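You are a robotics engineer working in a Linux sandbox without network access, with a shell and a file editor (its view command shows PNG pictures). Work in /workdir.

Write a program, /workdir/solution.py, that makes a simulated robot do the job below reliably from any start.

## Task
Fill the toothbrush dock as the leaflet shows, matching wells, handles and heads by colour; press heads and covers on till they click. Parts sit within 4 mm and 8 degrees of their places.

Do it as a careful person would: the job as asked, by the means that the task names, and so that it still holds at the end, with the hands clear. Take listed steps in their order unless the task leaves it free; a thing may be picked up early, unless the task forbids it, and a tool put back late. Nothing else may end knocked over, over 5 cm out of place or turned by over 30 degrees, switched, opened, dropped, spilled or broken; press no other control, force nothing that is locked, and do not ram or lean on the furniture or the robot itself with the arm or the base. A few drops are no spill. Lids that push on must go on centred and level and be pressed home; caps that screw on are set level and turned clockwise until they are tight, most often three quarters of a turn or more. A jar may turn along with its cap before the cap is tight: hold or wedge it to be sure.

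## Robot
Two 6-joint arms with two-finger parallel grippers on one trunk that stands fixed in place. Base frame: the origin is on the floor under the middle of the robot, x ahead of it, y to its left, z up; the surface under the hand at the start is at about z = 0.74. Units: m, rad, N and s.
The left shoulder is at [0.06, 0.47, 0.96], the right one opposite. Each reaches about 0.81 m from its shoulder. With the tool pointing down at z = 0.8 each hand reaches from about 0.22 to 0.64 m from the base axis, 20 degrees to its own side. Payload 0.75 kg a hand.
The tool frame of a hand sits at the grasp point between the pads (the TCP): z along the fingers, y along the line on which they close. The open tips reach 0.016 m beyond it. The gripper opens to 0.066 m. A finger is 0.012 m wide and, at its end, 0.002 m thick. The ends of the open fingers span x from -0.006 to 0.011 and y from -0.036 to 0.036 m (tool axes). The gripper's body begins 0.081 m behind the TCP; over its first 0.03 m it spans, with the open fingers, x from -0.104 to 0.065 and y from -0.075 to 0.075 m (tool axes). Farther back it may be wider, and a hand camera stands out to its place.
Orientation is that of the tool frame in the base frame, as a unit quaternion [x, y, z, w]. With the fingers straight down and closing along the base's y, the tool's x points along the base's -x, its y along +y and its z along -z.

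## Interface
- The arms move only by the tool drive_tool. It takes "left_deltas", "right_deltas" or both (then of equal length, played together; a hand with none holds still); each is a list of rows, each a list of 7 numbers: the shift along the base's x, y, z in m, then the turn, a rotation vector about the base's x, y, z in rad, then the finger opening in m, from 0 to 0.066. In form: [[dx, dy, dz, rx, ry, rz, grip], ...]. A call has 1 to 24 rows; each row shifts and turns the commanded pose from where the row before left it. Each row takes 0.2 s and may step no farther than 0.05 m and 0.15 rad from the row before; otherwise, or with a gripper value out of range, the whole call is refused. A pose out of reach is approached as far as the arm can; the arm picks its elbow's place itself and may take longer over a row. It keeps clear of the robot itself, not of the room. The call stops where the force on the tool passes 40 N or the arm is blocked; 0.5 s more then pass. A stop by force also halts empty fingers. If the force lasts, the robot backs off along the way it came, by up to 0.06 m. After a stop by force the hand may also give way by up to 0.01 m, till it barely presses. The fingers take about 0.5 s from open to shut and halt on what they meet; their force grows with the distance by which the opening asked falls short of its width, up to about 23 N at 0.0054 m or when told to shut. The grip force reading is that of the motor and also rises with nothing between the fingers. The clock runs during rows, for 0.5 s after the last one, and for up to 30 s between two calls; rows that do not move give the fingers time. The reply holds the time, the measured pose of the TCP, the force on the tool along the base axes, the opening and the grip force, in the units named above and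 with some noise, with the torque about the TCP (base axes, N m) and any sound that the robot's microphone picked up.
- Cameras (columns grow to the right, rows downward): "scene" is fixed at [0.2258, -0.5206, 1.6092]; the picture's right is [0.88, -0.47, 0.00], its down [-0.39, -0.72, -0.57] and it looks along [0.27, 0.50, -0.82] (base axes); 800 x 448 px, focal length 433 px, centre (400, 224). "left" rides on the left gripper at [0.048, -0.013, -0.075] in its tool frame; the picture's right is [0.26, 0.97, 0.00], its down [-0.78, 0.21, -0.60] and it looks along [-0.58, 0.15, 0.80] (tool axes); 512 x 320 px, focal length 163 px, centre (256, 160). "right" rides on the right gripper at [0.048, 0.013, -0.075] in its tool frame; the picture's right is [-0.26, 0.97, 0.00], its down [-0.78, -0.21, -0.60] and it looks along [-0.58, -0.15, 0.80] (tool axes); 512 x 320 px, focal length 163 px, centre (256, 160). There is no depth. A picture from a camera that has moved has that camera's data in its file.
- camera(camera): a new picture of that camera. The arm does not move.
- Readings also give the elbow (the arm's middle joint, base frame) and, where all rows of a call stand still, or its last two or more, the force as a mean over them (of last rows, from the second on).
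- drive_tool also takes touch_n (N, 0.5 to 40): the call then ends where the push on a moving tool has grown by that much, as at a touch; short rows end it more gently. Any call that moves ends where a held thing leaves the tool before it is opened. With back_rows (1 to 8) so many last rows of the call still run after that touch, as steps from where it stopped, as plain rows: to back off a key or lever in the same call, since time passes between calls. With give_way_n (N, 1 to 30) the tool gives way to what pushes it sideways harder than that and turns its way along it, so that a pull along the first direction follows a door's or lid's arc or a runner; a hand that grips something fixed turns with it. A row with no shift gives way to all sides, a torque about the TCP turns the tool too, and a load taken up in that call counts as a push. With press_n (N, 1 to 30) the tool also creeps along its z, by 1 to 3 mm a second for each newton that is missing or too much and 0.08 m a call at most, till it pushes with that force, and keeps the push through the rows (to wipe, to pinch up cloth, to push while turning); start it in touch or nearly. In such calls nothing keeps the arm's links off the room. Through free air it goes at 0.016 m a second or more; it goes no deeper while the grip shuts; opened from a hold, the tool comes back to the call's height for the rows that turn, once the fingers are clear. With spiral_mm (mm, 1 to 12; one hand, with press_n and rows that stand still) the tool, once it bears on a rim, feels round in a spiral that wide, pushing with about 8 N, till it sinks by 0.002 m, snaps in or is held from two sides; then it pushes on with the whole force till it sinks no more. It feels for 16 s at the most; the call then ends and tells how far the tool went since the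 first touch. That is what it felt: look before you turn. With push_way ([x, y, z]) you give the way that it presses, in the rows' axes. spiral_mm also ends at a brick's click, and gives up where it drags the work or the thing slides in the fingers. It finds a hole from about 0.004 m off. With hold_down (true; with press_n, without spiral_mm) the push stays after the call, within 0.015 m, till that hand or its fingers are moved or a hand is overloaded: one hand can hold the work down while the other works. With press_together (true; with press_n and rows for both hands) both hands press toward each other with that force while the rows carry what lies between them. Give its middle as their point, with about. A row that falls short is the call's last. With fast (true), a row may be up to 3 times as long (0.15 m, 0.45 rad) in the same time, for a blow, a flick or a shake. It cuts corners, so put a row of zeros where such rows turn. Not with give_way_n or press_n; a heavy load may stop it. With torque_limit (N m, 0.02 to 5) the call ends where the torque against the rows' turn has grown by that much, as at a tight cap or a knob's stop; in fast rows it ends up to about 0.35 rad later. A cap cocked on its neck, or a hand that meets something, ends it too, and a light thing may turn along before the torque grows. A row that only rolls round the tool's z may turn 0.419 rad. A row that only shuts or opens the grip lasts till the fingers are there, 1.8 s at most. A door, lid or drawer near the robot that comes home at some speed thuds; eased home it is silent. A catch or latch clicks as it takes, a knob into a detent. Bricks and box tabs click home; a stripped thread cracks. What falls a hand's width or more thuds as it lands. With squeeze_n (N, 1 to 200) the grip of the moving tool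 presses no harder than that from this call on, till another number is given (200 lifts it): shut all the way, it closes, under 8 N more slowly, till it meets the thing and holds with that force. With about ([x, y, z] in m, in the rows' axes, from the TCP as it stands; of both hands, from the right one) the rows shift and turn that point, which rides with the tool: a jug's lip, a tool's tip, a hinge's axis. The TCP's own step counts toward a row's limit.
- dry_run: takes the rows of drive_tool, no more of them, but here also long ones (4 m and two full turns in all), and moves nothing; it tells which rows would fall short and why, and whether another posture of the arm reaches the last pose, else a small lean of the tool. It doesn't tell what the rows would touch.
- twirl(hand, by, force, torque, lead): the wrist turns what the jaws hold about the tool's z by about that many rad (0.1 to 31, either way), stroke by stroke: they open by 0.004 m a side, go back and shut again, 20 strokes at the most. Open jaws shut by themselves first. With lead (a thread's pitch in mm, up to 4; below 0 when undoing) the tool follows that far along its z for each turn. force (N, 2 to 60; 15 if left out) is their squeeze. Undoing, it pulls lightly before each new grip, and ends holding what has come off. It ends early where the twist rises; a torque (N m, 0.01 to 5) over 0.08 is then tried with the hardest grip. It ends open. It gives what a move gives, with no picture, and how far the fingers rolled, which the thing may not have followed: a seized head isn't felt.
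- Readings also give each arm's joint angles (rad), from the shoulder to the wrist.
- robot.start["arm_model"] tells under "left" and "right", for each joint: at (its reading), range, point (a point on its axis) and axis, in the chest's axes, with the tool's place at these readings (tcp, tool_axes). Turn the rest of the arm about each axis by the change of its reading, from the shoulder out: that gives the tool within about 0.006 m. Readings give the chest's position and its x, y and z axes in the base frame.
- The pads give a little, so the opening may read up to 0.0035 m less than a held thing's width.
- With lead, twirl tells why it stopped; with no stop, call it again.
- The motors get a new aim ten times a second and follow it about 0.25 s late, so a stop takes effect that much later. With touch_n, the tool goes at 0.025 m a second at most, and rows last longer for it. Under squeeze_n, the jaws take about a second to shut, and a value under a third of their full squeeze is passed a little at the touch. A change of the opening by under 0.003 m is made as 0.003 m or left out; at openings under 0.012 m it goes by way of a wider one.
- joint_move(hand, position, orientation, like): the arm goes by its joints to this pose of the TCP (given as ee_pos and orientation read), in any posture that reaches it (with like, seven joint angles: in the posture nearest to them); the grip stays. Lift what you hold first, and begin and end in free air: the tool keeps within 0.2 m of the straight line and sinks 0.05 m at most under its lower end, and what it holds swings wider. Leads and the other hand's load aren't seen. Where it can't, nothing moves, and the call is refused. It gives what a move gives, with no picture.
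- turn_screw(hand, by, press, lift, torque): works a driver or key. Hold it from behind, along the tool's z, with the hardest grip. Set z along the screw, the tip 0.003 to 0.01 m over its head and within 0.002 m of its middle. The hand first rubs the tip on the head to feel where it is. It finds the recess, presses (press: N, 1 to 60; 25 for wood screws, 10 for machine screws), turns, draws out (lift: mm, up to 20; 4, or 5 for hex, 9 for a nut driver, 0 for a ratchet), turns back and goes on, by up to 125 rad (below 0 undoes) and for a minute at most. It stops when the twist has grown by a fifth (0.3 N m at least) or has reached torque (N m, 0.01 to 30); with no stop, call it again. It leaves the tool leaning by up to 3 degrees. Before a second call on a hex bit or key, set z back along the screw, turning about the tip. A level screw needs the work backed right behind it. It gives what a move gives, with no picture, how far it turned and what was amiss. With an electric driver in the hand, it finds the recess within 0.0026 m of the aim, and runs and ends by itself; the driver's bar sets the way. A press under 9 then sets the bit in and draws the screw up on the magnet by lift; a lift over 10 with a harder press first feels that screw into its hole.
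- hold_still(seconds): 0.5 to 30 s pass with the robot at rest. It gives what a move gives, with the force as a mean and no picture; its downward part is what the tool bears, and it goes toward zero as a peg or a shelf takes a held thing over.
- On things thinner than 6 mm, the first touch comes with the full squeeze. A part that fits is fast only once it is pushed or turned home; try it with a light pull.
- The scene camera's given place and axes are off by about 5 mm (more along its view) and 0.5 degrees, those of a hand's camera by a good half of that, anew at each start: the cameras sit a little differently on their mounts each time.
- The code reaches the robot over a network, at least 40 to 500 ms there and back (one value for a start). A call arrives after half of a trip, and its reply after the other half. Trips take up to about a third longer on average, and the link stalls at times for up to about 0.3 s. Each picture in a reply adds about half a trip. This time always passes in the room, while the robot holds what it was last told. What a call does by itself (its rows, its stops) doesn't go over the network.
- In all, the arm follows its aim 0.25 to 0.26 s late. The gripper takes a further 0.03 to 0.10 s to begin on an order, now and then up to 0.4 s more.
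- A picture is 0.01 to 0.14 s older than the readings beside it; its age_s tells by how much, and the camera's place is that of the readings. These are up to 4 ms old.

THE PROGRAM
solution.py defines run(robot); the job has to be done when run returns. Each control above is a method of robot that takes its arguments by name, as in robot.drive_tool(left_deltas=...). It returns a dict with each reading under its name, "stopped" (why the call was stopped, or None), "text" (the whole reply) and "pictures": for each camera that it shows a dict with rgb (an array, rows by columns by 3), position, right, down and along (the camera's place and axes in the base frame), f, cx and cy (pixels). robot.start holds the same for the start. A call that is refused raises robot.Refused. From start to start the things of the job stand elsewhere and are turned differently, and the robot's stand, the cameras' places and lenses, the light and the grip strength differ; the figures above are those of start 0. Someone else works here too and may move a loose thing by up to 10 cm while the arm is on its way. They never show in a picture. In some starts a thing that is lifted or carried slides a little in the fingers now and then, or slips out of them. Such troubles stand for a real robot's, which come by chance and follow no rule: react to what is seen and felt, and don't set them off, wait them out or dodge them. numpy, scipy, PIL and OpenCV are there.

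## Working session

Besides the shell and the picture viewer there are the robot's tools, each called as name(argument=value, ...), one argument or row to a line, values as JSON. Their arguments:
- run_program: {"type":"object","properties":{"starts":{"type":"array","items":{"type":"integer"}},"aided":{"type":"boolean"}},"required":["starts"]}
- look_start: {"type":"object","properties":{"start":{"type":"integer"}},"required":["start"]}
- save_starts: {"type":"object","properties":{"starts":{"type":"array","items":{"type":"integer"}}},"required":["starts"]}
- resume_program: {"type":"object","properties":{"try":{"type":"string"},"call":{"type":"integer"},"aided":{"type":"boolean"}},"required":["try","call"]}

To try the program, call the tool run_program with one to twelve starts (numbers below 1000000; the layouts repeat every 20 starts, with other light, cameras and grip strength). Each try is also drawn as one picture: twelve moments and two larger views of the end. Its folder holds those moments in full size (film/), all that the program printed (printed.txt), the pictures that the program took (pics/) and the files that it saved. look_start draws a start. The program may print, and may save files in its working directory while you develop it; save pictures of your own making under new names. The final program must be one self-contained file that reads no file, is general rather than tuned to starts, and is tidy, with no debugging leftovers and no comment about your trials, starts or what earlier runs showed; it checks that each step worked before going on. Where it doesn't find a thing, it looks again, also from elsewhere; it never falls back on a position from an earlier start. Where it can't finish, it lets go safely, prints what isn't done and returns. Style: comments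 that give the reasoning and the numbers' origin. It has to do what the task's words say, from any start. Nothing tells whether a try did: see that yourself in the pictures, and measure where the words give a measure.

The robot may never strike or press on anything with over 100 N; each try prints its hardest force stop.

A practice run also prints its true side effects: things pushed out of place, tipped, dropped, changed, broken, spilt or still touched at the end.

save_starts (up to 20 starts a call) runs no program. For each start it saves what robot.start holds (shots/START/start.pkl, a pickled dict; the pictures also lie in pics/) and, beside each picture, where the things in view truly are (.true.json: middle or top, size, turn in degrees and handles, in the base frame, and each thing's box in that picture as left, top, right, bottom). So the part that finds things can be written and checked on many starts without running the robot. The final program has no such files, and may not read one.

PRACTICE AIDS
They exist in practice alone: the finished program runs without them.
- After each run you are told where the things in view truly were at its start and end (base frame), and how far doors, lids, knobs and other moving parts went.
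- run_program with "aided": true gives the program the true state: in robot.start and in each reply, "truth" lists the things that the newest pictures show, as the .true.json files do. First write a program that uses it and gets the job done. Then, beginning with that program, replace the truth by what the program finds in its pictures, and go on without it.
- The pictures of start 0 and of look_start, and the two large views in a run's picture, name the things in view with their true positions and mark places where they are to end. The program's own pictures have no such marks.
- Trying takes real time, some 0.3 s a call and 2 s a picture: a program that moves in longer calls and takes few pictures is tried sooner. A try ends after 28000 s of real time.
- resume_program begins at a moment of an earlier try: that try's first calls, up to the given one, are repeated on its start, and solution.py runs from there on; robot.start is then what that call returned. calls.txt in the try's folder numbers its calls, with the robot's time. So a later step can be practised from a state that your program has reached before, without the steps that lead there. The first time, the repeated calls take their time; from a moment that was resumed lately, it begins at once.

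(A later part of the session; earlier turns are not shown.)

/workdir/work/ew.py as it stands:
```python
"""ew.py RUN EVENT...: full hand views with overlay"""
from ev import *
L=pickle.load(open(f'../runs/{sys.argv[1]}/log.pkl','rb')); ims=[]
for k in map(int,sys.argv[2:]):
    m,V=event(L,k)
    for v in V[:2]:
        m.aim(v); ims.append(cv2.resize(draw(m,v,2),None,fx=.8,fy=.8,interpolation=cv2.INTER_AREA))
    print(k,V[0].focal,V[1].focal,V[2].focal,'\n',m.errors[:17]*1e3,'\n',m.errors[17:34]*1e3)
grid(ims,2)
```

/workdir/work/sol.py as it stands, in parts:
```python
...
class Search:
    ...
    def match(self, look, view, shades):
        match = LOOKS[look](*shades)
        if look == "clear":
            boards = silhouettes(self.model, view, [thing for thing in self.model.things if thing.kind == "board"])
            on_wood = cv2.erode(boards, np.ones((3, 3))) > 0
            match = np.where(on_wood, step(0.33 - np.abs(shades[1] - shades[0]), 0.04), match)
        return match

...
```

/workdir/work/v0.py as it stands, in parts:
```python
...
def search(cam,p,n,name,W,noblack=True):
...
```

```bash
cd /workdir && sed -n '78,93p;170,190p;339,390p' runs/019_start8/debug.txt | cut -c1-190
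```

```text
    settle [-1.9  0.4 -0.7]
    settle [ 0.9 -0.1  0.9]
  width 25.4
  look pink handle [196 249] dock [227 301] | low:
   event 5
   vs truth pink handle [-1.3  1.9  0.6] tilt 0.4/1 [0.788, 0.927] hold [46.2 -0.5 76.1]
   vs truth dock [-0.6  2.  -0. ] tilt 0.0/0 [0.74, 0.776] hold 
    settle [-1.   0.6  7.1]
    settle [ 1.6 -0.   1.4]
    settle [-1.5 -0.1 -0.2]
    settle [-1.   1.2 -1.9]
    settle [ 0.9 -1.9  1.6]
    settle [-0.8  1.9 -2.5]
    settle [ 1.3 -0.5  2.8]
    settle [-1.7 -0.9 -1.2]
TROUBLE the left hand does not get to its place
aside cover right t 480 cost 3.51 slant 120 [ 69.   0. -26.] q [ 0.9  0.8  1.4 -0.7  0.7  1.4] [378. -60. 753.] [1. 0. 0.]
  look cover [143 169] | low:
   event 17
   vs truth cover [0.3 0.6 0.4] tilt 96.0/96 [0.736, 0.777] hold 
    settle [1.3 1.2 0.6]
    settle [ 0.1  1.2 -1.1]
    settle [0.7 0.5 1.1]
  width 24.2
  !! 229 heard: thud
keys {'heard'}
  look cover [ 93 122] | low: cover [12 63]
   event 18
   vs truth cover [ 1.4  0.5 -1.6] tilt 90.8/89 [0.782, 0.816] hold [ 69.4   0.6 -24.7]
  look cover [147 166] | low: cover [26 81]
   event 19
   vs truth cover [-0.5  1.7 -0.3] tilt 88.9/90 [0.738, 0.768] hold 
aside cover right t 537 cost 2.97 slant 70 [67.9  0.  34.8] q [ 0.7  0.6  2.3 -0.1 -1.   0. ] [ 420. -120.  740.] [0. 0. 1.]
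  look cover [ 21 134] | low: cover [ 21 134]
   event 20
   vs truth cover [142.4 -72.    3. ] tilt 84.1/90 [0.735, 0.771] hold 
TROUBLE the cover is not where it was
fit cover right t 1037 cost 1.41 slant 90 [61.5  0.   8.5] q [ 0.9  0.9  1.3  0.8 -0.8 -0.6]
  look cover [113 138] | low:
   event 40
   vs truth cover [-0.3  1.1 -1.4] tilt 89.9/90 [0.738, 0.768] hold 
    settle [-0.  -0.7  0.5]
  width 24.2
  look cover [ 44 159] green handle [110 122] | low: cover [ 44 159]
   event 41
   vs truth cover [-17.1  -4.9  -5.9] tilt 1.4/38 [0.955, 1.04] hold [63.3 -0.8  7.8]
   vs truth green handle [-0.6  1.1  0.4] tilt 0.1/0 [0.752, 0.891] hold 
    settle [ 1.2 -1.9  4.5]
    settle [-0.9  1.2 -0.9]
    settle [-0.7  0.9 -0.8]
    settle [0.6 0.6 2. ]
    settle [-1.4  1.9 -1.5]
    settle [-0.2 -0.3 -1.1]
  look cover [ 65 151] green handle [107 121] | low:
   event 42
   vs truth cover [-21.8  -6.7  -8.4] tilt 7.4/39 [0.95, 1.035] hold [66.  -0.8 -3.3]
   vs truth green handle [-0.5  1.   0.4] tilt 0.1/0 [0.752, 0.891] hold 
    settle [-10.1  -3.9  -3.7]
    settle [1.  1.  0.3]
    settle [-0.2  0.2  1.6]
  stage 72 [-1.   1.3 67.6] [ 0.2 -1.5 -1.3]
  stage 13 [-0.8  2.4 14.2] [ 2.   3.1 -0.2]
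  stage 5 [-1.4  0.2  2.4] [-0.7 -0.3 -1.5]
  push 5 [-2.   0.6 -1.1] [-0.4 -0.1  0.9]
  push 10 [ -5.9  -1.5 -20.5] [1.3 2.4 1.9]
  push 15 [ -1.6  -8.  -43.4] [-0.3 -0.2  7.7]
  push 20 [ -0.4  -4.3 -50.1] [-0.3  0.1 18.7]
  push 25 [ -0.5  -2.3 -50.4] [-0.8 -0.8 26.9]
  push 30 [ -0.9  -1.5 -50.8] [ 2.   2.1 29.7]
  look cover [26 78] green handle [  2 108] | low: green handle [  2 108] green head [ 0 24] yellow head [ 9 39] cover [26 78]
   event 43
   vs truth cover [-17.   -5.2 -11.5] tilt 5.0/43 [0.826, 0.908] hold [67.2 -0.8  3.9]
   vs truth green handle [ 8.5  4.  -0.6] tilt 0.1/9 [0.752, 0.893] hold 
TROUBLE the green handle is not where it was
revise dock [ 501 1063] board [194 246] board [357 407] blue handle [434 713] pink handle [462 698] green handle [126 601] yellow handle [400 740] pump [902 993] blue head [303 329] pink hea
  gone green handle
  gone green head
green handle strength 0.40 [577.5  13.1 804.9] [-0.1 -0.   1. ]
    green handle [576.7  14.4 751.9] [-0.1 -0.   1. ] 272.0 459.0
green head strength 0.38 [574.3  -4.2 885.9] [-0.5  0.5  0.7]
    green head [567.4   5.9 875.5] [-0.2  0.1  1. ] 208.0 291.0
    green head [561.   11.9 909.6] [ 0.1 -0.2 -1. ] 158.0 312.0
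cover strength 0.28 [ 530.6 -205.5  771.1] [ 0.  -0.1  1. ]
    cover [ 531.  -208.4  748. ] [0. 0. 1.] 10.0 284.0
cover strength 0.25 [ 554.9 -203.5  789.6] [-0.1  0.1  1. ]
    cover [ 550.5 -198.8  748. ] [0. 0. 1.] 23.0 299.0
cover strength 0.24 [ 561.  -217.   785.1] [-0.1  0.   1. ]
    cover [ 554.8 -215.5  748. ] [0. 0. 1.] 7.0 273.0
  worst fit 0.57 afresh False
```

```bash
cd /workdir/work && cat > t51.py <<'E'
import re,glob,sys,numpy as np,collections
R=collections.defaultdict(list)
for f in sorted(g for p in sys.argv[1:] for g in glob.glob(f'../runs/{p}*/debug.txt')):
    Ls=open(f).read().split('\n')
    for i,l in enumerate(Ls):
        m=re.match(r'  look (\w+ )?(handle|head|cover|pump) \[ *(\d+) +(\d+)\]',l)
        if m and 'vs truth' in Ls[i+2] and re.search(r'hold \[',Ls[i+2]):
            t=re.search(r'\[(.*?)\] tilt ([\d.]+)/(\d+)',Ls[i+2]); e=np.array(t[1].split(),float)
            R[m[2]].append((int(m[3])/max(int(m[4]),1),int(m[3]),int(m[4]),float(t[2])-float(t[3]),np.abs(e).max(),f[8:-10],Ls[i+1].split()[-1]))
for k,v in R.items():
    v.sort(); print(k,len(v),'pct',np.percentile([x[0] for x in v],[5,25,50]).round(2),'min fits',sorted(x[1] for x in v)[:5])
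    for x in v[:6]+[x for x in v[6:] if abs(x[3])>4.5 or x[4]>5]: print('    %.2f %d/%d dtilt %.1f err %.1f %s ev %s'%x)
E
python3 t51.py 018 019; python3 ew.py 019_start8 40 41 >/dev/null
```

```text
pump 44 pct [0.59 0.72 0.79] min fits [84, 87, 90, 93, 93]
    0.55 109/199 dtilt 0.9 err 7.3 018_start3 ev 25
    0.55 84/152 dtilt 0.1 err 5.0 018_start9 ev 25
    0.59 93/158 dtilt -1.4 err 4.4 018_start9 ev 28
    0.61 124/203 dtilt 0.5 err 7.3 018_start3 ev 24
    0.66 96/146 dtilt 0.3 err 3.5 018_start12 ev 56
    0.66 137/208 dtilt 0.2 err 7.8 018_start3 ev 26
    0.69 138/199 dtilt 0.2 err 8.1 019_start15 ev 50
    0.72 139/192 dtilt -0.4 err 5.7 019_start7 ev 50
    0.76 163/214 dtilt 0.7 err 8.4 019_start15 ev 49
    0.76 135/177 dtilt -0.5 err 6.3 019_start9 ev 66
    0.77 141/183 dtilt -0.9 err 8.5 019_start9 ev 70
    0.78 152/196 dtilt 0.3 err 5.1 019_start19 ev 66
    0.79 133/169 dtilt 0.8 err 8.4 019_start9 ev 69
    0.80 141/177 dtilt 0.1 err 6.8 018_start0 ev 54
    0.81 143/177 dtilt 0.5 err 6.4 018_start0 ev 53
    0.83 190/229 dtilt -0.4 err 7.0 018_start0 ev 1
handle 169 pct [0.4  0.71 0.78] min fits [56, 60, 62, 63, 64]
    0.34 64/187 dtilt 1.1 err 8.6 018_start9 ev 5
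    0.36 68/189 dtilt -0.3 err 8.1 018_start9 ev 10
    0.37 66/179 dtilt 0.6 err 7.7 018_start9 ev 14
    0.38 56/149 dtilt -0.8 err 7.3 018_start9 ev 18
    0.39 62/160 dtilt 0.7 err 8.0 018_start9 ev 1
    0.39 60/154 dtilt 0.2 err 6.4 018_start9 ev 17
    0.40 77/194 dtilt 0.5 err 7.5 018_start9 ev 8
    0.40 63/158 dtilt 0.3 err 8.4 018_start9 ev 2
    0.40 78/193 dtilt -0.9 err 8.2 018_start9 ev 7
    0.41 78/192 dtilt -0.5 err 7.4 018_start9 ev 13
    0.42 79/190 dtilt 0.5 err 7.2 018_start9 ev 6
    0.43 83/195 dtilt 0.6 err 7.5 018_start9 ev 9
    0.66 126/191 dtilt 0.2 err 5.9 019_start7 ev 6
    0.67 130/193 dtilt 0.3 err 5.5 019_start7 ev 5
    0.68 129/190 dtilt 0.2 err 6.8 019_start15 ev 6
    0.68 140/205 dtilt 0.2 err 5.1 019_start7 ev 10
    0.70 167/237 dtilt 0.4 err 5.2 018_start3 ev 2
    0.71 110/156 dtilt -0.6 err 7.7 019_start9 ev 14
    0.71 138/195 dtilt -0.4 err 7.0 019_start15 ev 5
    0.71 158/223 dtilt 0.2 err 5.4 019_start7 ev 14
    0.71 127/178 dtilt 0.4 err 8.5 019_start9 ev 10
    0.73 201/277 dtilt 0.4 err 6.8 018_start4 ev 6
    0.73 152/208 dtilt 0.7 err 5.2 019_start7 ev 9
    0.74 207/279 dtilt 0.1 err 6.1 018_start0 ev 13
    0.75 144/192 dtilt 0.5 err 8.2 019_start9 ev 9
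    0.75 192/256 dtilt -0.9 err 5.6 018_start0 ev 9
    0.75 192/255 dtilt 0.1 err 6.6 018_start0 ev 17
    0.76 137/181 dtilt 0.3 err 8.5 019_start9 ev 6
    0.76 207/271 dtilt 0.5 err 6.3 018_start4 ev 10
    0.76 133/174 dtilt -0.7 err 5.9 019_start7 ev 2
    0.76 169/221 dtilt 0.3 err 5.8 019_start7 ev 13
    0.77 128/167 dtilt 0.7 err 7.9 019_start9 ev 13
    0.77 218/284 dtilt -0.4 err 6.7 018_start4 ev 5
    0.77 166/216 dtilt 0.3 err 5.1 019_start5 ev 15
    0.77 144/187 dtilt 0.2 err 7.6 019_start15 ev 14
    0.77 158/205 dtilt -0.9 err 5.8 019_start5 ev 11
    0.78 138/178 dtilt -0.1 err 6.1 019_start7 ev 1
    0.78 152/196 dtilt 0.8 err 7.9 019_start15 ev 13
    0.78 146/187 dtilt -0.5 err 7.8 019_start15 ev 10
    0.79 225/286 dtilt 0.3 err 5.4 018_start4 ev 14
    0.79 218/277 dtilt 0.7 err 5.6 018_start4 ev 9
    0.79 137/174 dtilt 0.0 err 8.9 019_start9 ev 1
    0.79 138/175 dtilt 0.0 err 5.9 019_start15 ev 2
    0.79 135/171 dtilt 0.1 err 5.1 019_start19 ev 10
    0.79 146/184 dtilt 0.5 err 6.9 019_start15 ev 9
    0.80 154/193 dtilt 0.0 err 7.7 018_start4 ev 2
    0.80 215/268 dtilt 0.3 err 6.0 018_start0 ev 16
    0.80 131/163 dtilt 0.2 err 8.9 019_start9 ev 2
    0.80 164/204 dtilt -0.7 err 5.7 019_start5 ev 10
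    0.80 226/281 dtilt 0.5 err 6.3 018_start0 ev 12
    0.81 171/212 dtilt 0.2 err 7.1 018_start4 ev 1
    0.81 210/258 dtilt 0.5 err 5.8 018_start0 ev 8
    0.82 143/175 dtilt 0.1 err 5.4 019_start19 ev 9
    0.82 150/182 dtilt 0.2 err 5.3 019_start19 ev 2
    0.83 152/184 dtilt 0.4 err 5.8 019_start15 ev 1
    0.83 226/272 dtilt 0.3 err 5.9 018_start0 ev 5
    0.83 165/198 dtilt 0.4 err 5.1 019_start5 ev 7
    0.84 239/283 dtilt 0.5 err 5.4 018_start4 ev 13
    0.86 164/191 dtilt 0.2 err 5.1 019_start19 ev 13
    0.87 245/282 dtilt 0.6 err 5.9 018_start0 ev 4
    0.89 166/187 dtilt 0.4 err 8.0 019_start9 ev 5
    0.90 142/158 dtilt 0.2 err 5.7 019_start5 ev 3
head 158 pct [0.66 0.74 0.89] min fits [40, 41, 45, 46, 46]
    0.61 62/101 dtilt 0.4 err 5.7 018_start0 ev 25
    0.62 68/109 dtilt -0.1 err 6.3 018_start0 ev 24
    0.62 55/88 dtilt 1.6 err 2.8 018_start11 ev 36
    0.64 51/80 dtilt 0.1 err 7.1 018_start4 ev 17
    0.64 55/86 dtilt 0.3 err 3.7 018_start6 ev 27
    0.64 50/78 dtilt 1.1 err 6.9 018_start4 ev 24
    0.66 51/77 dtilt 0.6 err 6.8 018_start4 ev 28
    0.67 51/76 dtilt 0.0 err 6.9 018_start4 ev 25
    0.68 59/87 dtilt 0.1 err 6.1 018_start0 ev 33
    0.68 60/88 dtilt -0.8 err 5.5 018_start0 ev 29
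    0.69 53/77 dtilt -1.4 err 6.2 018_start4 ev 29
    0.69 61/88 dtilt -0.1 err 5.6 018_start0 ev 20
    0.70 74/106 dtilt 4.9 err 4.3 018_start12 ev 25
    0.71 61/86 dtilt 1.1 err 5.9 018_start0 ev 32
    0.71 61/86 dtilt 1.6 err 7.9 018_start4 ev 20
    0.71 76/107 dtilt -1.7 err 6.0 018_start12 ev 26
    0.72 67/93 dtilt -2.8 err 5.9 018_start4 ev 33
    0.73 64/88 dtilt 1.2 err 5.5 018_start0 ev 28
    0.74 63/85 dtilt -1.4 err 8.1 018_start4 ev 21
    0.76 75/99 dtilt 1.3 err 6.4 018_start4 ev 32
    0.78 49/63 dtilt 0.1 err 8.4 019_start9 ev 35
    0.78 63/81 dtilt -0.6 err 7.0 019_start15 ev 18
    0.79 75/95 dtilt -1.6 err 5.7 019_start7 ev 22
    0.79 79/100 dtilt 4.9 err 1.8 018_start8 ev 23
    0.81 50/62 dtilt 0.9 err 9.8 019_start9 ev 34
    0.82 59/72 dtilt 0.8 err 9.6 019_start9 ev 27
    0.85 64/75 dtilt -0.5 err 5.6 019_start7 ev 29
    0.85 53/62 dtilt -1.1 err 8.8 019_start9 ev 37
    0.86 55/64 dtilt -1.6 err 5.5 019_start5 ev 35
    0.86 68/79 dtilt -0.3 err 5.1 019_start19 ev 28
    0.86 63/73 dtilt 0.5 err 6.1 019_start7 ev 30
    0.86 82/95 dtilt 1.1 err 5.7 019_start7 ev 21
    0.87 59/68 dtilt -0.6 err 9.8 019_start9 ev 28
    0.87 68/78 dtilt 0.7 err 6.8 019_start15 ev 29
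    0.87 76/87 dtilt 1.8 err 6.7 019_start15 ev 25
    0.88 57/65 dtilt 1.2 err 5.8 019_start5 ev 34
    0.88 51/58 dtilt -1.5 err 9.3 019_start9 ev 36
    0.88 81/92 dtilt -0.1 err 9.2 019_start9 ev 23
    0.88 61/69 dtilt 1.1 err 5.4 019_start19 ev 31
    0.89 82/92 dtilt 1.0 err 8.4 019_start9 ev 24
    0.90 70/78 dtilt -0.1 err 5.9 019_start15 ev 17
    0.90 45/50 dtilt -1.6 err 5.9 019_start19 ev 24
    0.90 54/60 dtilt 1.0 err 5.3 019_start5 ev 24
    0.90 82/91 dtilt 1.9 err 6.5 019_start15 ev 21
    0.90 46/51 dtilt 1.3 err 5.7 019_start19 ev 23
    0.90 74/82 dtilt -0.9 err 6.5 019_start15 ev 26
    0.92 77/84 dtilt 0.9 err 7.4 019_start9 ev 40
    0.92 80/87 dtilt 0.8 err 5.1 019_start7 ev 26
    0.93 70/75 dtilt 0.7 err 7.0 019_start15 ev 30
    0.94 58/62 dtilt -0.4 err 5.2 019_start5 ev 27
    0.94 87/93 dtilt -1.6 err 6.1 019_start7 ev 18
    0.94 84/89 dtilt -1.8 err 6.2 019_start15 ev 22
    0.95 87/92 dtilt -0.4 err 6.1 019_start9 ev 31
    0.96 65/68 dtilt -1.3 err 5.9 019_start19 ev 32
    0.96 90/94 dtilt 1.4 err 5.6 019_start7 ev 17
    0.96 78/81 dtilt 4.6 err 5.8 019_start19 ev 20
    0.97 83/86 dtilt -0.5 err 6.0 019_start7 ev 25
    0.98 40/41 dtilt 0.2 err 8.1 019_start9 ev 43
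    0.98 41/42 dtilt -0.2 err 8.2 019_start9 ev 44
    1.00 64/64 dtilt -1.8 err 5.5 019_start19 ev 36
cover 189 pct [0.71 0.78 0.81] min fits [26, 44, 65, 75, 76]
    0.28 44/159 dtilt -36.6 err 17.1 019_start8 ev 41
    0.33 26/78 dtilt -38.0 err 17.0 019_start8 ev 43
    0.43 65/151 dtilt -31.6 err 21.8 019_start8 ev 42
    0.49 76/154 dtilt -30.6 err 18.4 019_start8 ev 44
    0.60 95/159 dtilt -0.5 err 4.6 019_start16 ev 43
    0.64 120/187 dtilt -0.4 err 6.7 019_start15 ev 42
    0.66 129/196 dtilt -0.2 err 6.8 019_start15 ev 41
    0.70 125/178 dtilt 0.4 err 7.2 019_start15 ev 45
    0.73 135/184 dtilt -0.8 err 7.9 019_start15 ev 38
    0.73 105/143 dtilt -0.8 err 7.6 019_start15 ev 34
    0.74 105/141 dtilt 0.2 err 6.3 018_start0 ev 46
    0.75 135/180 dtilt 0.6 err 7.6 019_start9 ev 56
    0.75 100/133 dtilt 0.3 err 6.9 018_start0 ev 45
    0.76 130/171 dtilt 0.4 err 7.4 019_start15 ev 46
    0.77 105/137 dtilt 0.6 err 7.6 019_start15 ev 33
    0.77 92/120 dtilt 1.3 err 5.6 019_start5 ev 52
    0.77 91/118 dtilt 1.3 err 6.9 018_start4 ev 36
    0.77 145/188 dtilt -0.3 err 8.8 019_start9 ev 47
    0.78 120/153 dtilt -0.5 err 5.9 018_start4 ev 48
    0.78 113/144 dtilt 0.1 err 6.1 018_start0 ev 37
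    0.79 140/178 dtilt 0.7 err 7.9 019_start9 ev 55
    0.79 145/184 dtilt 0.4 err 6.9 019_start15 ev 37
    0.79 93/118 dtilt -0.3 err 6.6 018_start4 ev 37
    0.79 148/187 dtilt 0.3 err 8.8 019_start9 ev 48
    0.79 141/178 dtilt 0.6 err 6.0 019_start7 ev 43
    0.80 125/157 dtilt 0.8 err 5.2 019_start9 ev 20
    0.80 75/94 dtilt 0.0 err 6.0 019_start9 ev 17
    0.80 108/135 dtilt -0.2 err 8.8 019_start9 ev 52
    0.80 144/180 dtilt -0.8 err 5.4 019_start7 ev 38
    0.80 138/172 dtilt 0.5 err 5.9 019_start7 ev 42
    0.82 111/136 dtilt 0.2 err 5.5 019_start9 ev 59
    0.82 151/184 dtilt 1.7 err 7.7 018_start4 ev 43
    0.82 119/145 dtilt -0.7 err 6.4 018_start0 ev 50
    0.82 125/152 dtilt 0.7 err 6.5 018_start0 ev 49
    0.83 151/182 dtilt -0.6 err 8.3 018_start4 ev 44
    0.83 135/162 dtilt 0.2 err 5.5 018_start4 ev 47
    0.84 123/147 dtilt 0.4 err 6.4 018_start0 ev 36
    0.84 154/184 dtilt -0.4 err 5.2 019_start7 ev 47
    0.84 156/186 dtilt -0.1 err 5.3 019_start7 ev 37
    0.84 142/169 dtilt 1.1 err 5.4 019_start7 ev 33
    0.85 131/155 dtilt 0.5 err 6.3 018_start0 ev 41
    0.85 117/138 dtilt -0.7 err 8.4 019_start9 ev 51
    0.85 151/178 dtilt 0.4 err 5.3 019_start7 ev 34
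    0.85 121/142 dtilt 0.2 err 5.3 018_start4 ev 51
    0.85 106/124 dtilt 1.0 err 5.3 019_start5 ev 51
    0.87 106/122 dtilt 1.3 err 5.5 019_start5 ev 18
    0.88 107/122 dtilt -0.7 err 8.5 019_start9 ev 63
    0.88 119/135 dtilt -0.4 err 5.6 019_start5 ev 48
    0.89 132/149 dtilt -0.7 err 5.4 018_start4 ev 52
    0.90 130/145 dtilt 0.0 err 5.9 018_start0 ev 40
    0.91 115/127 dtilt -0.2 err 8.0 019_start9 ev 62
    0.91 138/152 dtilt 0.3 err 5.1 019_start19 ev 62
```

View /workdir/work/z.png

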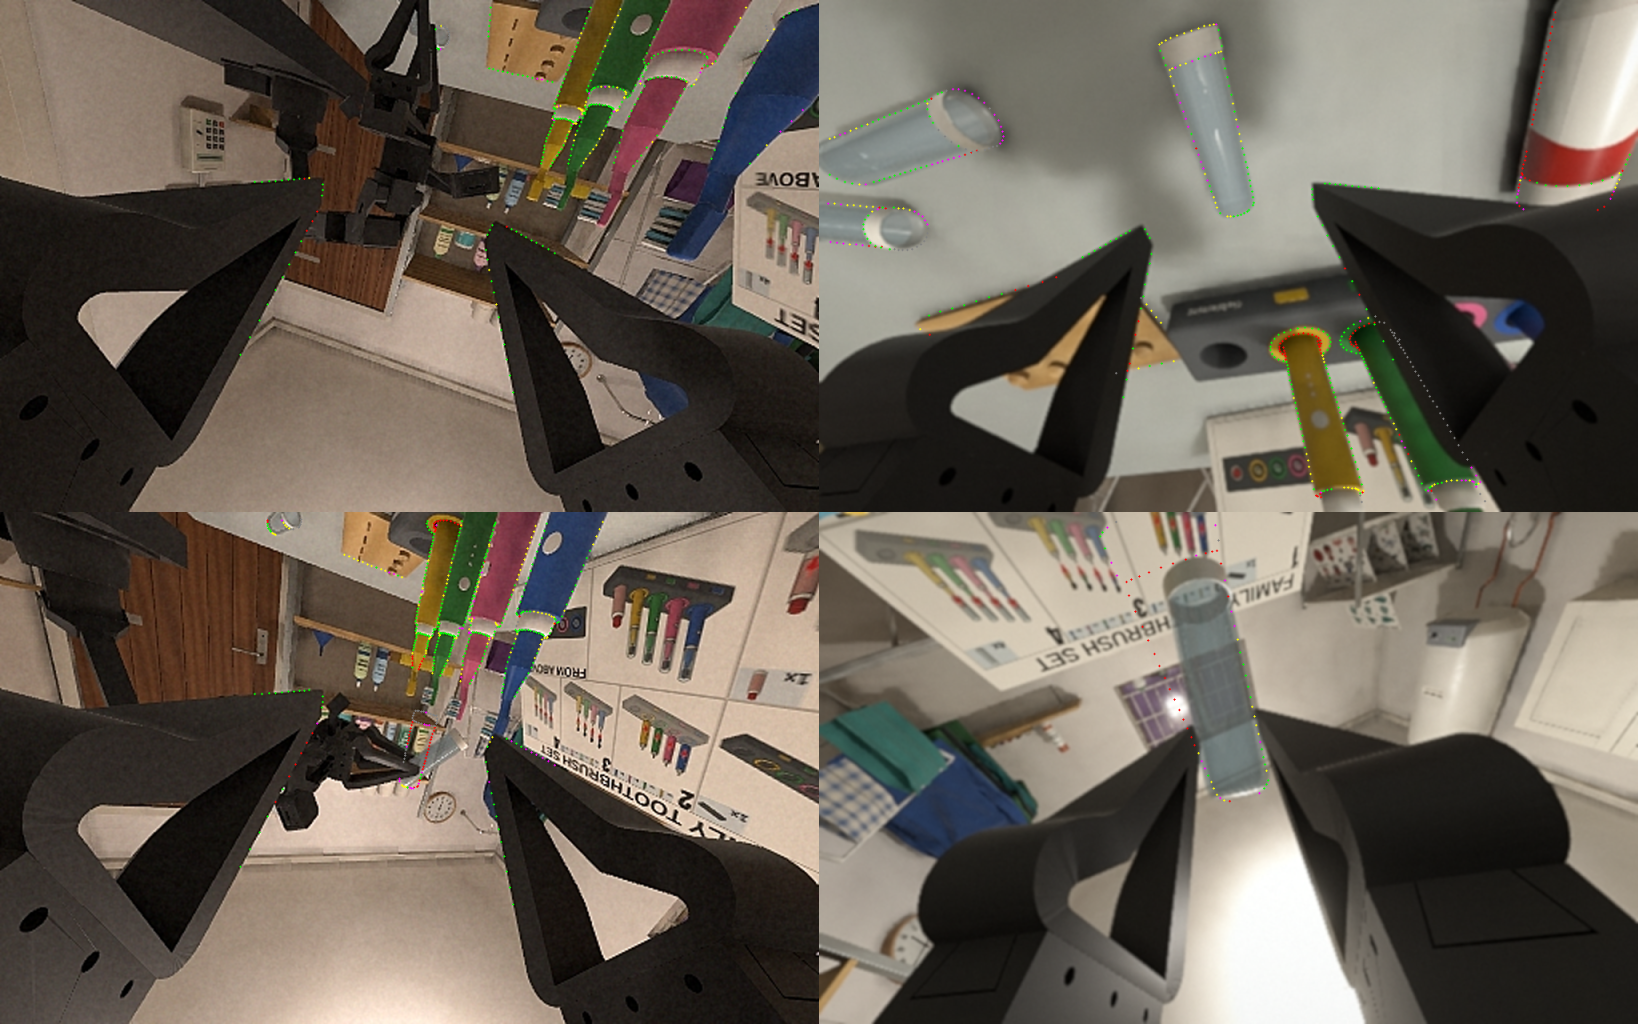

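```bash
cd /workdir && wc -l src/*.py && cat src/a_geometry.py src/b_things.py
```

```text
   155 src/a_geometry.py
   207 src/b_things.py
   400 src/c_vision.py
   295 src/d_search.py
   147 src/e_motion.py
   351 src/f_planning.py
   513 src/g_job.py
     4 src/h_run.py
  2072 total
"""Fill the toothbrush dock: handles, then heads, then covers, then the pump.

The arms' readings are off by millimetres and degrees, so nothing is placed by them alone. One Kalman filter holds the
errors of both arms and all cameras together with the pose of every thing, and each picture refines it by the outlines
that it shows. Each part is looked at again before it is taken, before it is set in, and after it is let go.
Lengths are in m and angles in rad, unless a table says mm or degrees.
"""
import collections
import contextlib
import functools
import itertools

import cv2
import numpy as np
from scipy import linalg, ndimage, spatial
from scipy.sparse import csgraph
from scipy.spatial.transform import Rotation

MM = 0.001
DEG = np.pi / 180
TABLE = 0.74
EYE = np.eye(3)
UP = EYE[2]
dbg = say = lambda *a: None  #dev


class Trouble(Exception):
    """A step did not work out; whoever catches this looks again and plans anew."""


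# ---------------------------------------------------------------- geometry

def turn(vector):
    return Rotation.from_rotvec(vector).as_matrix()


def turn_vector(matrix):
    return Rotation.from_matrix(matrix).as_rotvec()


def about(axis, angle):
    """Rotation about coordinate axis 0, 1 or 2; an array of angles gives an array of matrices."""
    cos, sin = np.cos(angle), np.sin(angle)
    i, j = (axis + 1) % 3, (axis + 2) % 3
    matrix = np.zeros(np.shape(angle) + (3, 3))
    matrix[..., axis, axis] = 1
    matrix[..., i, i] = matrix[..., j, j] = cos
    matrix[..., j, i], matrix[..., i, j] = sin, -sin
    return matrix


def unit(vector):
    return vector / (np.linalg.norm(vector, axis=-1, keepdims=True) + 1e-12)


def swing(start, end):
    """The shortest rotation that takes one direction to another."""
    normal = np.cross(start, end)
    return turn(unit(normal) * np.arctan2(np.linalg.norm(normal), start @ end))


def frame_along(axis):
    """Some axes whose z is this one."""
    return about(2, np.arctan2(axis[..., 1], axis[..., 0])) @ about(1, np.arccos(np.clip(axis[..., 2], -1, 1)))


def angle_between(one, other):
    return np.arccos(np.clip(one @ other, -1, 1))


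def twists(point, axes):
    """6 x 6: the motions (speed at the base origin, spin) of shifts along three axes and of turns about them."""
    return np.block([[axes, np.cross(point, axes.T).T], [np.zeros((3, 3)), axes]])


# ---------------------------------------------------------------- kinematics

# The arm as robot.start["arm_model"] describes it: waist, shoulder, elbow and a spherical wrist. The right arm mirrors
# the left. The elbow reads STRAIGHT when it is stretched. The model's third joint never moves and is left out.
SIDE = {"left": -1, "right": 1}
OTHER = {"left": "right", "right": "left"}
SHOULDER = {hand: np.array([0.06, -0.47 * side, 0.96]) for hand, side in SIDE.items()}
UPPER_ARM, FOREARM, HAND, STRAIGHT = 0.3058, 0.3, 0.2, 0.196
JOINT_LOW = np.array([-3.054, -1.815, 0.035, -3.054, -1.833, -3.054])
JOINT_HIGH = np.array([3.054, 1.222, 3.107, 3.054, 2.199, 3.054])
FLANGE = about(1, np.pi / 2)
OPEN = 0.066


def chain(hand, q):
    """Tool position and axes, and a point on and the direction of each joint's axis; q may hold many postures."""
    side, q = SIDE[hand], np.moveaxis(q, -1, 0)
    waist = about(2, side * q[0])
    elbow = SHOULDER[hand] + UPPER_ARM * (waist @ about(1, q[1] + STRAIGHT - np.pi / 2))[..., 0]
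    fore = waist @ about(1, q[1] + q[2] - np.pi / 2)
    wrist = elbow + FOREARM * fore[..., 0]
    palm = fore @ about(0, side * q[3]) @ about(1, q[4])
    axes = palm @ about(0, side * q[5]) @ FLANGE
    shoulder = np.broadcast_to(SHOULDER[hand], elbow.shape)
    points = np.stack([shoulder, shoulder, elbow, wrist, wrist, wrist], -2)
    ways = np.stack([side * waist[..., 2], waist[..., 1], waist[..., 1], side * fore[..., 0], palm[..., 1],
                     side * palm[..., 0]], -2)
    return wrist + HAND * axes[..., 2], axes, points, ways


def jacobian(hand, q):
    """6 x 6: how the tool shifts and turns with each joint."""
    position, _, points, ways = chain(hand, q)
    return np.vstack([np.cross(ways, position - points).T, ways.T])


def solve_joints(hand, position, axes, like=None):
    """Elbow-up joint angles for one pose or many; NaN where out of reach. Of the wrist's two postures it takes the
    one nearer to `like`, or else the one with less roll of the forearm."""
    side = SIDE[hand]
    reach = position - HAND * axes[..., 2] - SHOULDER[hand]
    cos = ((reach ** 2).sum(-1) - UPPER_ARM ** 2 - FOREARM ** 2) / (2 * UPPER_ARM * FOREARM)
    bend = np.arccos(np.where(np.abs(cos) < 1, cos, np.nan))
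    rise = (np.arctan2(reach[..., 2], np.hypot(reach[..., 0], reach[..., 1]))
            + np.arctan2(FOREARM * np.sin(bend), UPPER_ARM + FOREARM * np.cos(bend)))
    heading = np.arctan2(reach[..., 1], reach[..., 0])
    rest = np.swapaxes(about(2, heading) @ about(1, bend - rise), -1, -2) @ axes @ FLANGE.T
    q = np.stack([side * heading, np.pi / 2 - STRAIGHT - rise, bend + STRAIGHT,
                  side * np.arctan2(rest[..., 1, 0], -rest[..., 2, 0]), np.arccos(np.clip(rest[..., 0, 0], -1, 1)),
                  side * np.arctan2(rest[..., 0, 1], rest[..., 0, 2])], -1)
    flipped = q * [1, 1, 1, 1, -1, 1] - np.sign(q) * [0, 0, 0, np.pi, 0, np.pi]
    like = np.zeros(6) if like is None else like
    cost = [np.abs(option - like)[..., 3::2] @ [[4], [1]] for option in (q, flipped)]
    return np.where(cost[0] <= cost[1], q, flipped)


def refine_joints(hand, q, position, axes, doubt):
    """The joint readings are coarse (0.8 mm at the tool), so they are fitted to a finer reading of the tool's pose.
    `doubt` is that of the joints, the position and the axes."""
    guess = q
    for _ in range(2):
        at, turned = chain(hand, q)[:2]
        scale = np.repeat(doubt[1:], 3)
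        rows = np.vstack([jacobian(hand, q) / scale[:, None], np.eye(6) / doubt[0]])
        miss = np.r_[np.r_[position - at, turn_vector(axes @ turned.T)] / scale, (guess - q) / doubt[0]]
        q = q + np.linalg.lstsq(rows, miss, rcond=None)[0]
    return q


def tool_axes(heading, tilt):
    """Fingers tilted from straight down toward a heading, closing level, with the camera on the lower side."""
    return about(2, heading) @ about(1, np.pi - tilt)


def camera_mount(hand):
    """Place and axes (right, down, along) of a hand's camera in its tool frame: the task's figures, to more digits."""
    side = SIDE[hand]
    along = unit(np.array([-0.5771, -0.1529 * side, 0.8022]))
    right = unit(np.cross(UP, along)) * -1
    return np.array([0.0484, 0.013 * side, -0.0748]), np.stack([right, np.cross(along, right), along], 1)
# ---------------------------------------------------------------- the things

COLOURS = ("blue", "pink", "green", "yellow")

# Profiles of the round parts as measured in close pictures: height (mm), radius (mm), and the look of the stretch that
# begins there. "own" is the part's colour; None has no look that could be told from a background.
PROFILES = {
    "handle": [(0, 0, "own"), (0, 13.15, "own"), (48, 13.5, "own"), (111.7, 12.35, "own"), (111.7, 9.8, "white"),
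               (120.5, 9.6, "white"), (120.5, 2, None), (139, 2, None), (139, 0, None)],
    "head": [(0, 0, "own"), (0, 7.3, "own"), (19.5, 7.4, "own"), (29, 5.25, "own"), (38, 3.8, None), (48, 3.6, None),
             (48, 7, None), (68, 7, None), (68, 0, None)],
    "cover": [(0, 0, "white"), (0, 13, "white"), (9, 13, "white"), (9, 12.4, "clear"), (82, 11.3, "clear"),
              (84, 9.5, "clear"), (84, 0, None)],
    "pump": [(0, 0, "pale"), (0, 17, "pale"), (20, 17, "red"), (34, 17, None), (46, 17, "pale"), (98, 17, "pale"),
             (104, 14, "pale"), (104, 11.8, "red"), (122, 11.8, "red"), (126, 9, "red"), (126, 0, None)],
}
# Length, width, height and look of the dock and of the two boards that the parts come on.
BOXES = {"dock": (0.3, 0.08, 0.036, None), "board": (0.2, 0.13, 0.008, "wood")}
# The wells' middles along the dock, the ring painted round the coloured ones (outer, inner radius), and their depth.
WELLS = np.array([-115, -60, -5, 50, 112]) * MM
RING = (23.6 * MM, 16.45 * MM)
WELL_DEPTH = 0.024
# Corners of a finger in the tool frame, y counted from its pad; fitted to the hand cameras' pictures. Each edge is
# (corner, corner, the share of it that is straight, a corner on its inner side).
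FINGER_CORNERS = np.array([[9.63, 0.11, 15.71], [-1.47, 0.04, 15.65], [-26.56, 6.96, -54.04], [8.78, 2.65, 13.5],
                           [15.25, 19.1, -20.61]]) * MM
FINGER_EDGES = ((0, 1, np.linspace(0.3, 0.7, 3), 4), (1, 2, np.linspace(0.06, 0.75, 12), 4),
                (3, 4, np.linspace(0.06, 0.6, 10), 2))


class Lathe:
    """A round surface about the z axis through `centre`."""
    CIRCLE = np.c_[np.cos(np.arange(28) * np.pi / 14), np.sin(np.arange(28) * np.pi / 14), np.zeros(28)]

    def __init__(self, profile, colour=None, centre=(0, 0, 0)):
        self.z, self.r = np.array([node[:2] for node in profile]).T * MM
        self.looks = [colour if node[2] == "own" else node[2] for node in profile]
        self.normals = unit(np.c_[np.diff(self.z), -np.diff(self.r)])
        self.centre = np.array(centre)
        self.cones = [(self.z[i], self.r[i], self.z[i + 1], self.r[i + 1]) for i in range(len(profile) - 1)
                      if self.z[i + 1] > self.z[i]]
        self.corners = np.concatenate([self.CIRCLE[::2] * r + UP * z for z, r in zip(self.z, self.r)])

    def outline(self, eye):
        """Yields (points, tangents, outward ways, look inside) of each edge that faces the eye."""
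        eye = eye - self.centre
        for edge in itertools.chain(self.flanks(eye), self.rims(eye)):
            if edge[3] and len(edge[0]):
                yield (edge[0] + self.centre,) + edge[1:]

    def flanks(self, eye):
        for i in np.nonzero(np.diff(self.z) > 4 * MM)[0]:
            length = self.z[i + 1] - self.z[i]
            slope = (self.r[i + 1] - self.r[i]) / length
            grazing = (self.r[i] + slope * (eye[2] - self.z[i])) / np.hypot(*eye[:2])
            if abs(grazing) < 0.9:
                count = int(np.clip(length / (2.5 * MM), 3, 20))
                rise = np.tile((np.arange(count) + 0.7) / (count + 0.4), 2)[:, None] * length
                angle = np.repeat(np.arctan2(eye[1], eye[0]) + np.array([1, -1]) * np.arccos(grazing), count)
                out = np.c_[np.cos(angle), np.sin(angle), 0 * angle]
                yield out * (self.r[i] + slope * rise) + UP * (self.z[i] + rise), out * slope + UP, out, self.looks[i]

    def rims(self, eye):
        out = self.CIRCLE
        for i in range(1, len(self.z) - 1):
            points, tangents = out * self.r[i] + UP * self.z[i], np.cross(UP, out)
            (r0, z0), (r1, z1) = self.normals[i - 1:i + 1]
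            normals = [out * r0 + UP * z0, out * r1 + UP * z1]
            facing = [(unit(eye - points) * normal).sum(1) for normal in normals]
            looks = self.looks[i - 1:i + 1]
            if r0 * z1 - z0 * r1 > 0.05:
                for side in (0, 1):
                    keep = (facing[side] > 0.1) & (facing[1 - side] < 0)
                    yield points[keep], tangents[keep], (normals[0] + normals[1])[keep], looks[side]
            if looks[0] != looks[1]:
                # Where two looks meet, the edge is sought by the one that is not white.
                side = int(looks[0] in ("white", "pale", None))
                way = (out * -z1 + UP * r1) * -1 if side else out * -z0 + UP * r0
                keep = (facing[side] > 0.15) & (facing[1 - side] > 0)
                if looks[1 - side] or max(abs(z0), abs(z1)) > 0.5:
                    yield points[keep], tangents[keep], way[keep], looks[side]

    def hides(self, eye, points, slack):
        """Which points lie behind this solid, thinned by `slack`, as seen from the eye."""
        eye, rays = eye - self.centre, points - eye
        rise = np.where(np.abs(rays[:, 2]) < 1e-9, 1e-9, rays[:, 2])
        flat, across = (rays[:, :2] ** 2).sum(1), rays[:, :2] @ eye[:2]
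        hidden = np.zeros(len(points), bool)
        for z0, r0, z1, r1 in self.cones:
            ends = (z0 + slack - eye[2]) / rise, (z1 - slack - eye[2]) / rise
            first, last = np.maximum(np.minimum(*ends), 0), np.minimum(np.maximum(*ends), 0.997)
            slope = (r1 - r0) / (z1 - z0)
            radius = r0 - slack + slope * (eye[2] - z0)
            a, b = flat - (slope * rise) ** 2, across - radius * slope * rise
            shares = np.stack([first, last, np.clip(-b / np.maximum(a, 1e-12), first, last)])
            hidden |= (last > first) & ((a * shares ** 2 + 2 * b * shares).min(0) + eye[:2] @ eye[:2] < radius ** 2)
        return hidden


class Box:
    """A box that stands on the origin."""

    def __init__(self, length, width, height, look):
        self.half, self.look = np.array([length, width, height]) / 2, look
        self.centre = UP * height / 2
        self.corners = self.centre + self.half * list(itertools.product(np.linspace(-1, 1, 11), (-1, 1), (-1, 1)))

    def outline(self, eye):
        eye = eye - self.centre
        for along, (one, other) in itertools.product((0, 1), itertools.product((-1, 1), repeat=2)):
            across = 1 - along
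            if self.look and (one * eye[across] > self.half[across]) != (other * eye[2] > self.half[2]):
                out = one * EYE[across] + other * UP
                points = self.centre + self.half * (out + np.outer(np.linspace(-0.9, 0.9, 14), EYE[along]))
                yield points, np.tile(EYE[along], (14, 1)), np.tile(out, (14, 1)), self.look

    def hides(self, eye, points, slack):
        rays = points - eye
        rays = np.where(np.abs(rays) < 1e-9, 1e-9, rays)
        ends = [(self.centre + sign * (self.half - slack) - eye) / rays for sign in (-1, 1)]
        return np.maximum(np.minimum(*ends).max(1), 0) < np.minimum(np.maximum(*ends).min(1), 0.997)


def finger_outline(width):
    for mirror in (1, -1):
        corners = (FINGER_CORNERS + [0, width / 2, 0]) * [1, mirror, 1]
        for start, end, shares, inner in FINGER_EDGES:
            points = corners[start] + np.outer(shares, corners[end] - corners[start])
            yield points, np.tile(corners[end] - corners[start], (len(shares), 1)), points - corners[inner], "dark"


class Thing:
    """Its origin is the middle of its foot (a cover's open end) and its z axis points to its top. The pose is in the
    base frame, or in the tool frame while a hand holds it. The dock's `colour` lists those of its wells."""

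    def __init__(self, kind, colour, position, axes):
        self.kind, self.colour, self.position, self.axes = kind, colour, np.array(position, float), axes
        self.hand = self.columns = self.doubt = self.seat = None
        self.pegs, self.lost = [], False
        if kind in BOXES:
            self.solid = Box(*BOXES[kind])
        else:
            self.solid = Lathe(PROFILES[kind], colour)
            self.length, self.radius = self.solid.z.max(), self.solid.r.max()
        self.surfaces = [self.solid]
        if kind == "dock":
            outer, inner = np.array(RING) / MM
            ring = [(0, outer + 3, None), (0, outer, "own"), (0, inner, None), (-5, inner, None)]
            self.surfaces += [Lathe(ring, name, (x, 0, BOXES[kind][2])) for x, name in zip(WELLS, colour)]

    def __str__(self):
        return f"{self.colour} {self.kind}" if self.colour in COLOURS else self.kind


# ---------------------------------------------------------------- the robot's shape

# A finger's cross-sections in the tool frame (mm): z, x from and to, and y from and to, counted from its pad. The
# body is a set of balls (x, y, z, radius): rail, motor, wrist, the block on the -x side and the camera on the +x side.
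# Both follow the task's spans and the pictures of one hand taken by the other.
FINGER_SECTIONS = np.array([[15.7, -1.5, 9.6, 0, 2], [3, -6, 11, 0, 7.7], [-20.6, -14.5, 16, 3, 19],
                            [-54, -27, 25, 7, 35], [-81, -30, 30, 7, 40]])
BODY_BALLS = np.array([[x, y, -99, 21] for x in (-12, 12) for y in (-58, -29, 0, 29, 58)]
                      + [[0, 0, -130, 42], [0, 0, -165, 40], [0, 0, -200, 40], [-45, 0, -130, 27], [-82, -8, -102, 26],
                         [-82, 8, -102, 26], [-75, 0, -122, 28], [48, 0, -92, 22], [35, 0, -110, 22]]) * MM
ARM_RADIUS = 0.04
PADS = np.array([3.5, 0, 8.5]) * MM


def finger_balls():
    balls = []
    for z in (14.5, 11, 6, 0, -8, -18, -30, -45, -62):
        low, high, inner, outer = (np.interp(-z, -FINGER_SECTIONS[:, 0], column) for column in FINGER_SECTIONS.T[1:])
        radius = (outer - inner) / 2
        balls += [[x, inner + radius, z, radius] for x in np.linspace(low + radius, high - radius, 3)]
    return np.array(balls) * MM


FINGER_BALLS = np.vstack([finger_balls(), finger_balls() * [1, -1, 1, 1]])
# Where along upper arm and forearm a ball lies, as shares of shoulder, elbow and wrist.
LINK_BALLS = np.array([np.roll([1 - share, share, 0], link) for link in (0, 1) for share in (0.2, 0.4, 0.6, 0.8, 1)])[:-1]


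def hand_balls(hand, widths, load=None):
    """Centres in the tool frame, for n openings, and radii of balls that enclose a hand and what it holds."""
    balls = [FINGER_BALLS, BODY_BALLS, [[48 * MM, 13 * MM * SIDE[hand], -80 * MM, 18 * MM]]]
    if load:
        heights = np.linspace(0.5 * load.radius, load.length - 0.5 * load.radius, 9)
        balls.append(np.c_[load.position + np.outer(heights, load.axes[:, 2]), np.full(9, load.radius)])
    balls = np.concatenate(balls)
    sides = np.sign(balls[:, 1]) * (np.arange(len(balls)) < len(FINGER_BALLS))
    return balls[:, :3] + np.multiply.outer(np.ravel(widths) / 2, np.outer(sides, EYE[1])), balls[:, 3]


def arm_balls(model, hand, q, widths, load=None):
    """Centres in the base frame, for n postures, and radii of balls that enclose a whole arm."""
    position, axes, points, _ = model.true_chain(hand, q)
    local, radii = hand_balls(hand, widths, load)
    centres = np.concatenate([LINK_BALLS @ points[:, 1:4], position[:, None] + local @ np.swapaxes(axes, 1, 2)], 1)
    return centres, np.r_[np.full(len(LINK_BALLS), ARM_RADIUS), radii]


def behind(eye, points, centres, radii):
    """Which points the balls hide from the eye. Those round the eye itself are the camera's own."""
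    centres, radii = centres - eye, radii * (np.linalg.norm(centres - eye, axis=1) > radii + 5 * MM)
    along = unit(points - eye) @ centres.T
    nearest = np.clip(along, 0, np.linalg.norm(points - eye, axis=-1, keepdims=True))
    return ((centres ** 2).sum(1) - 2 * nearest * along + nearest ** 2 < radii ** 2).any(-1)
```

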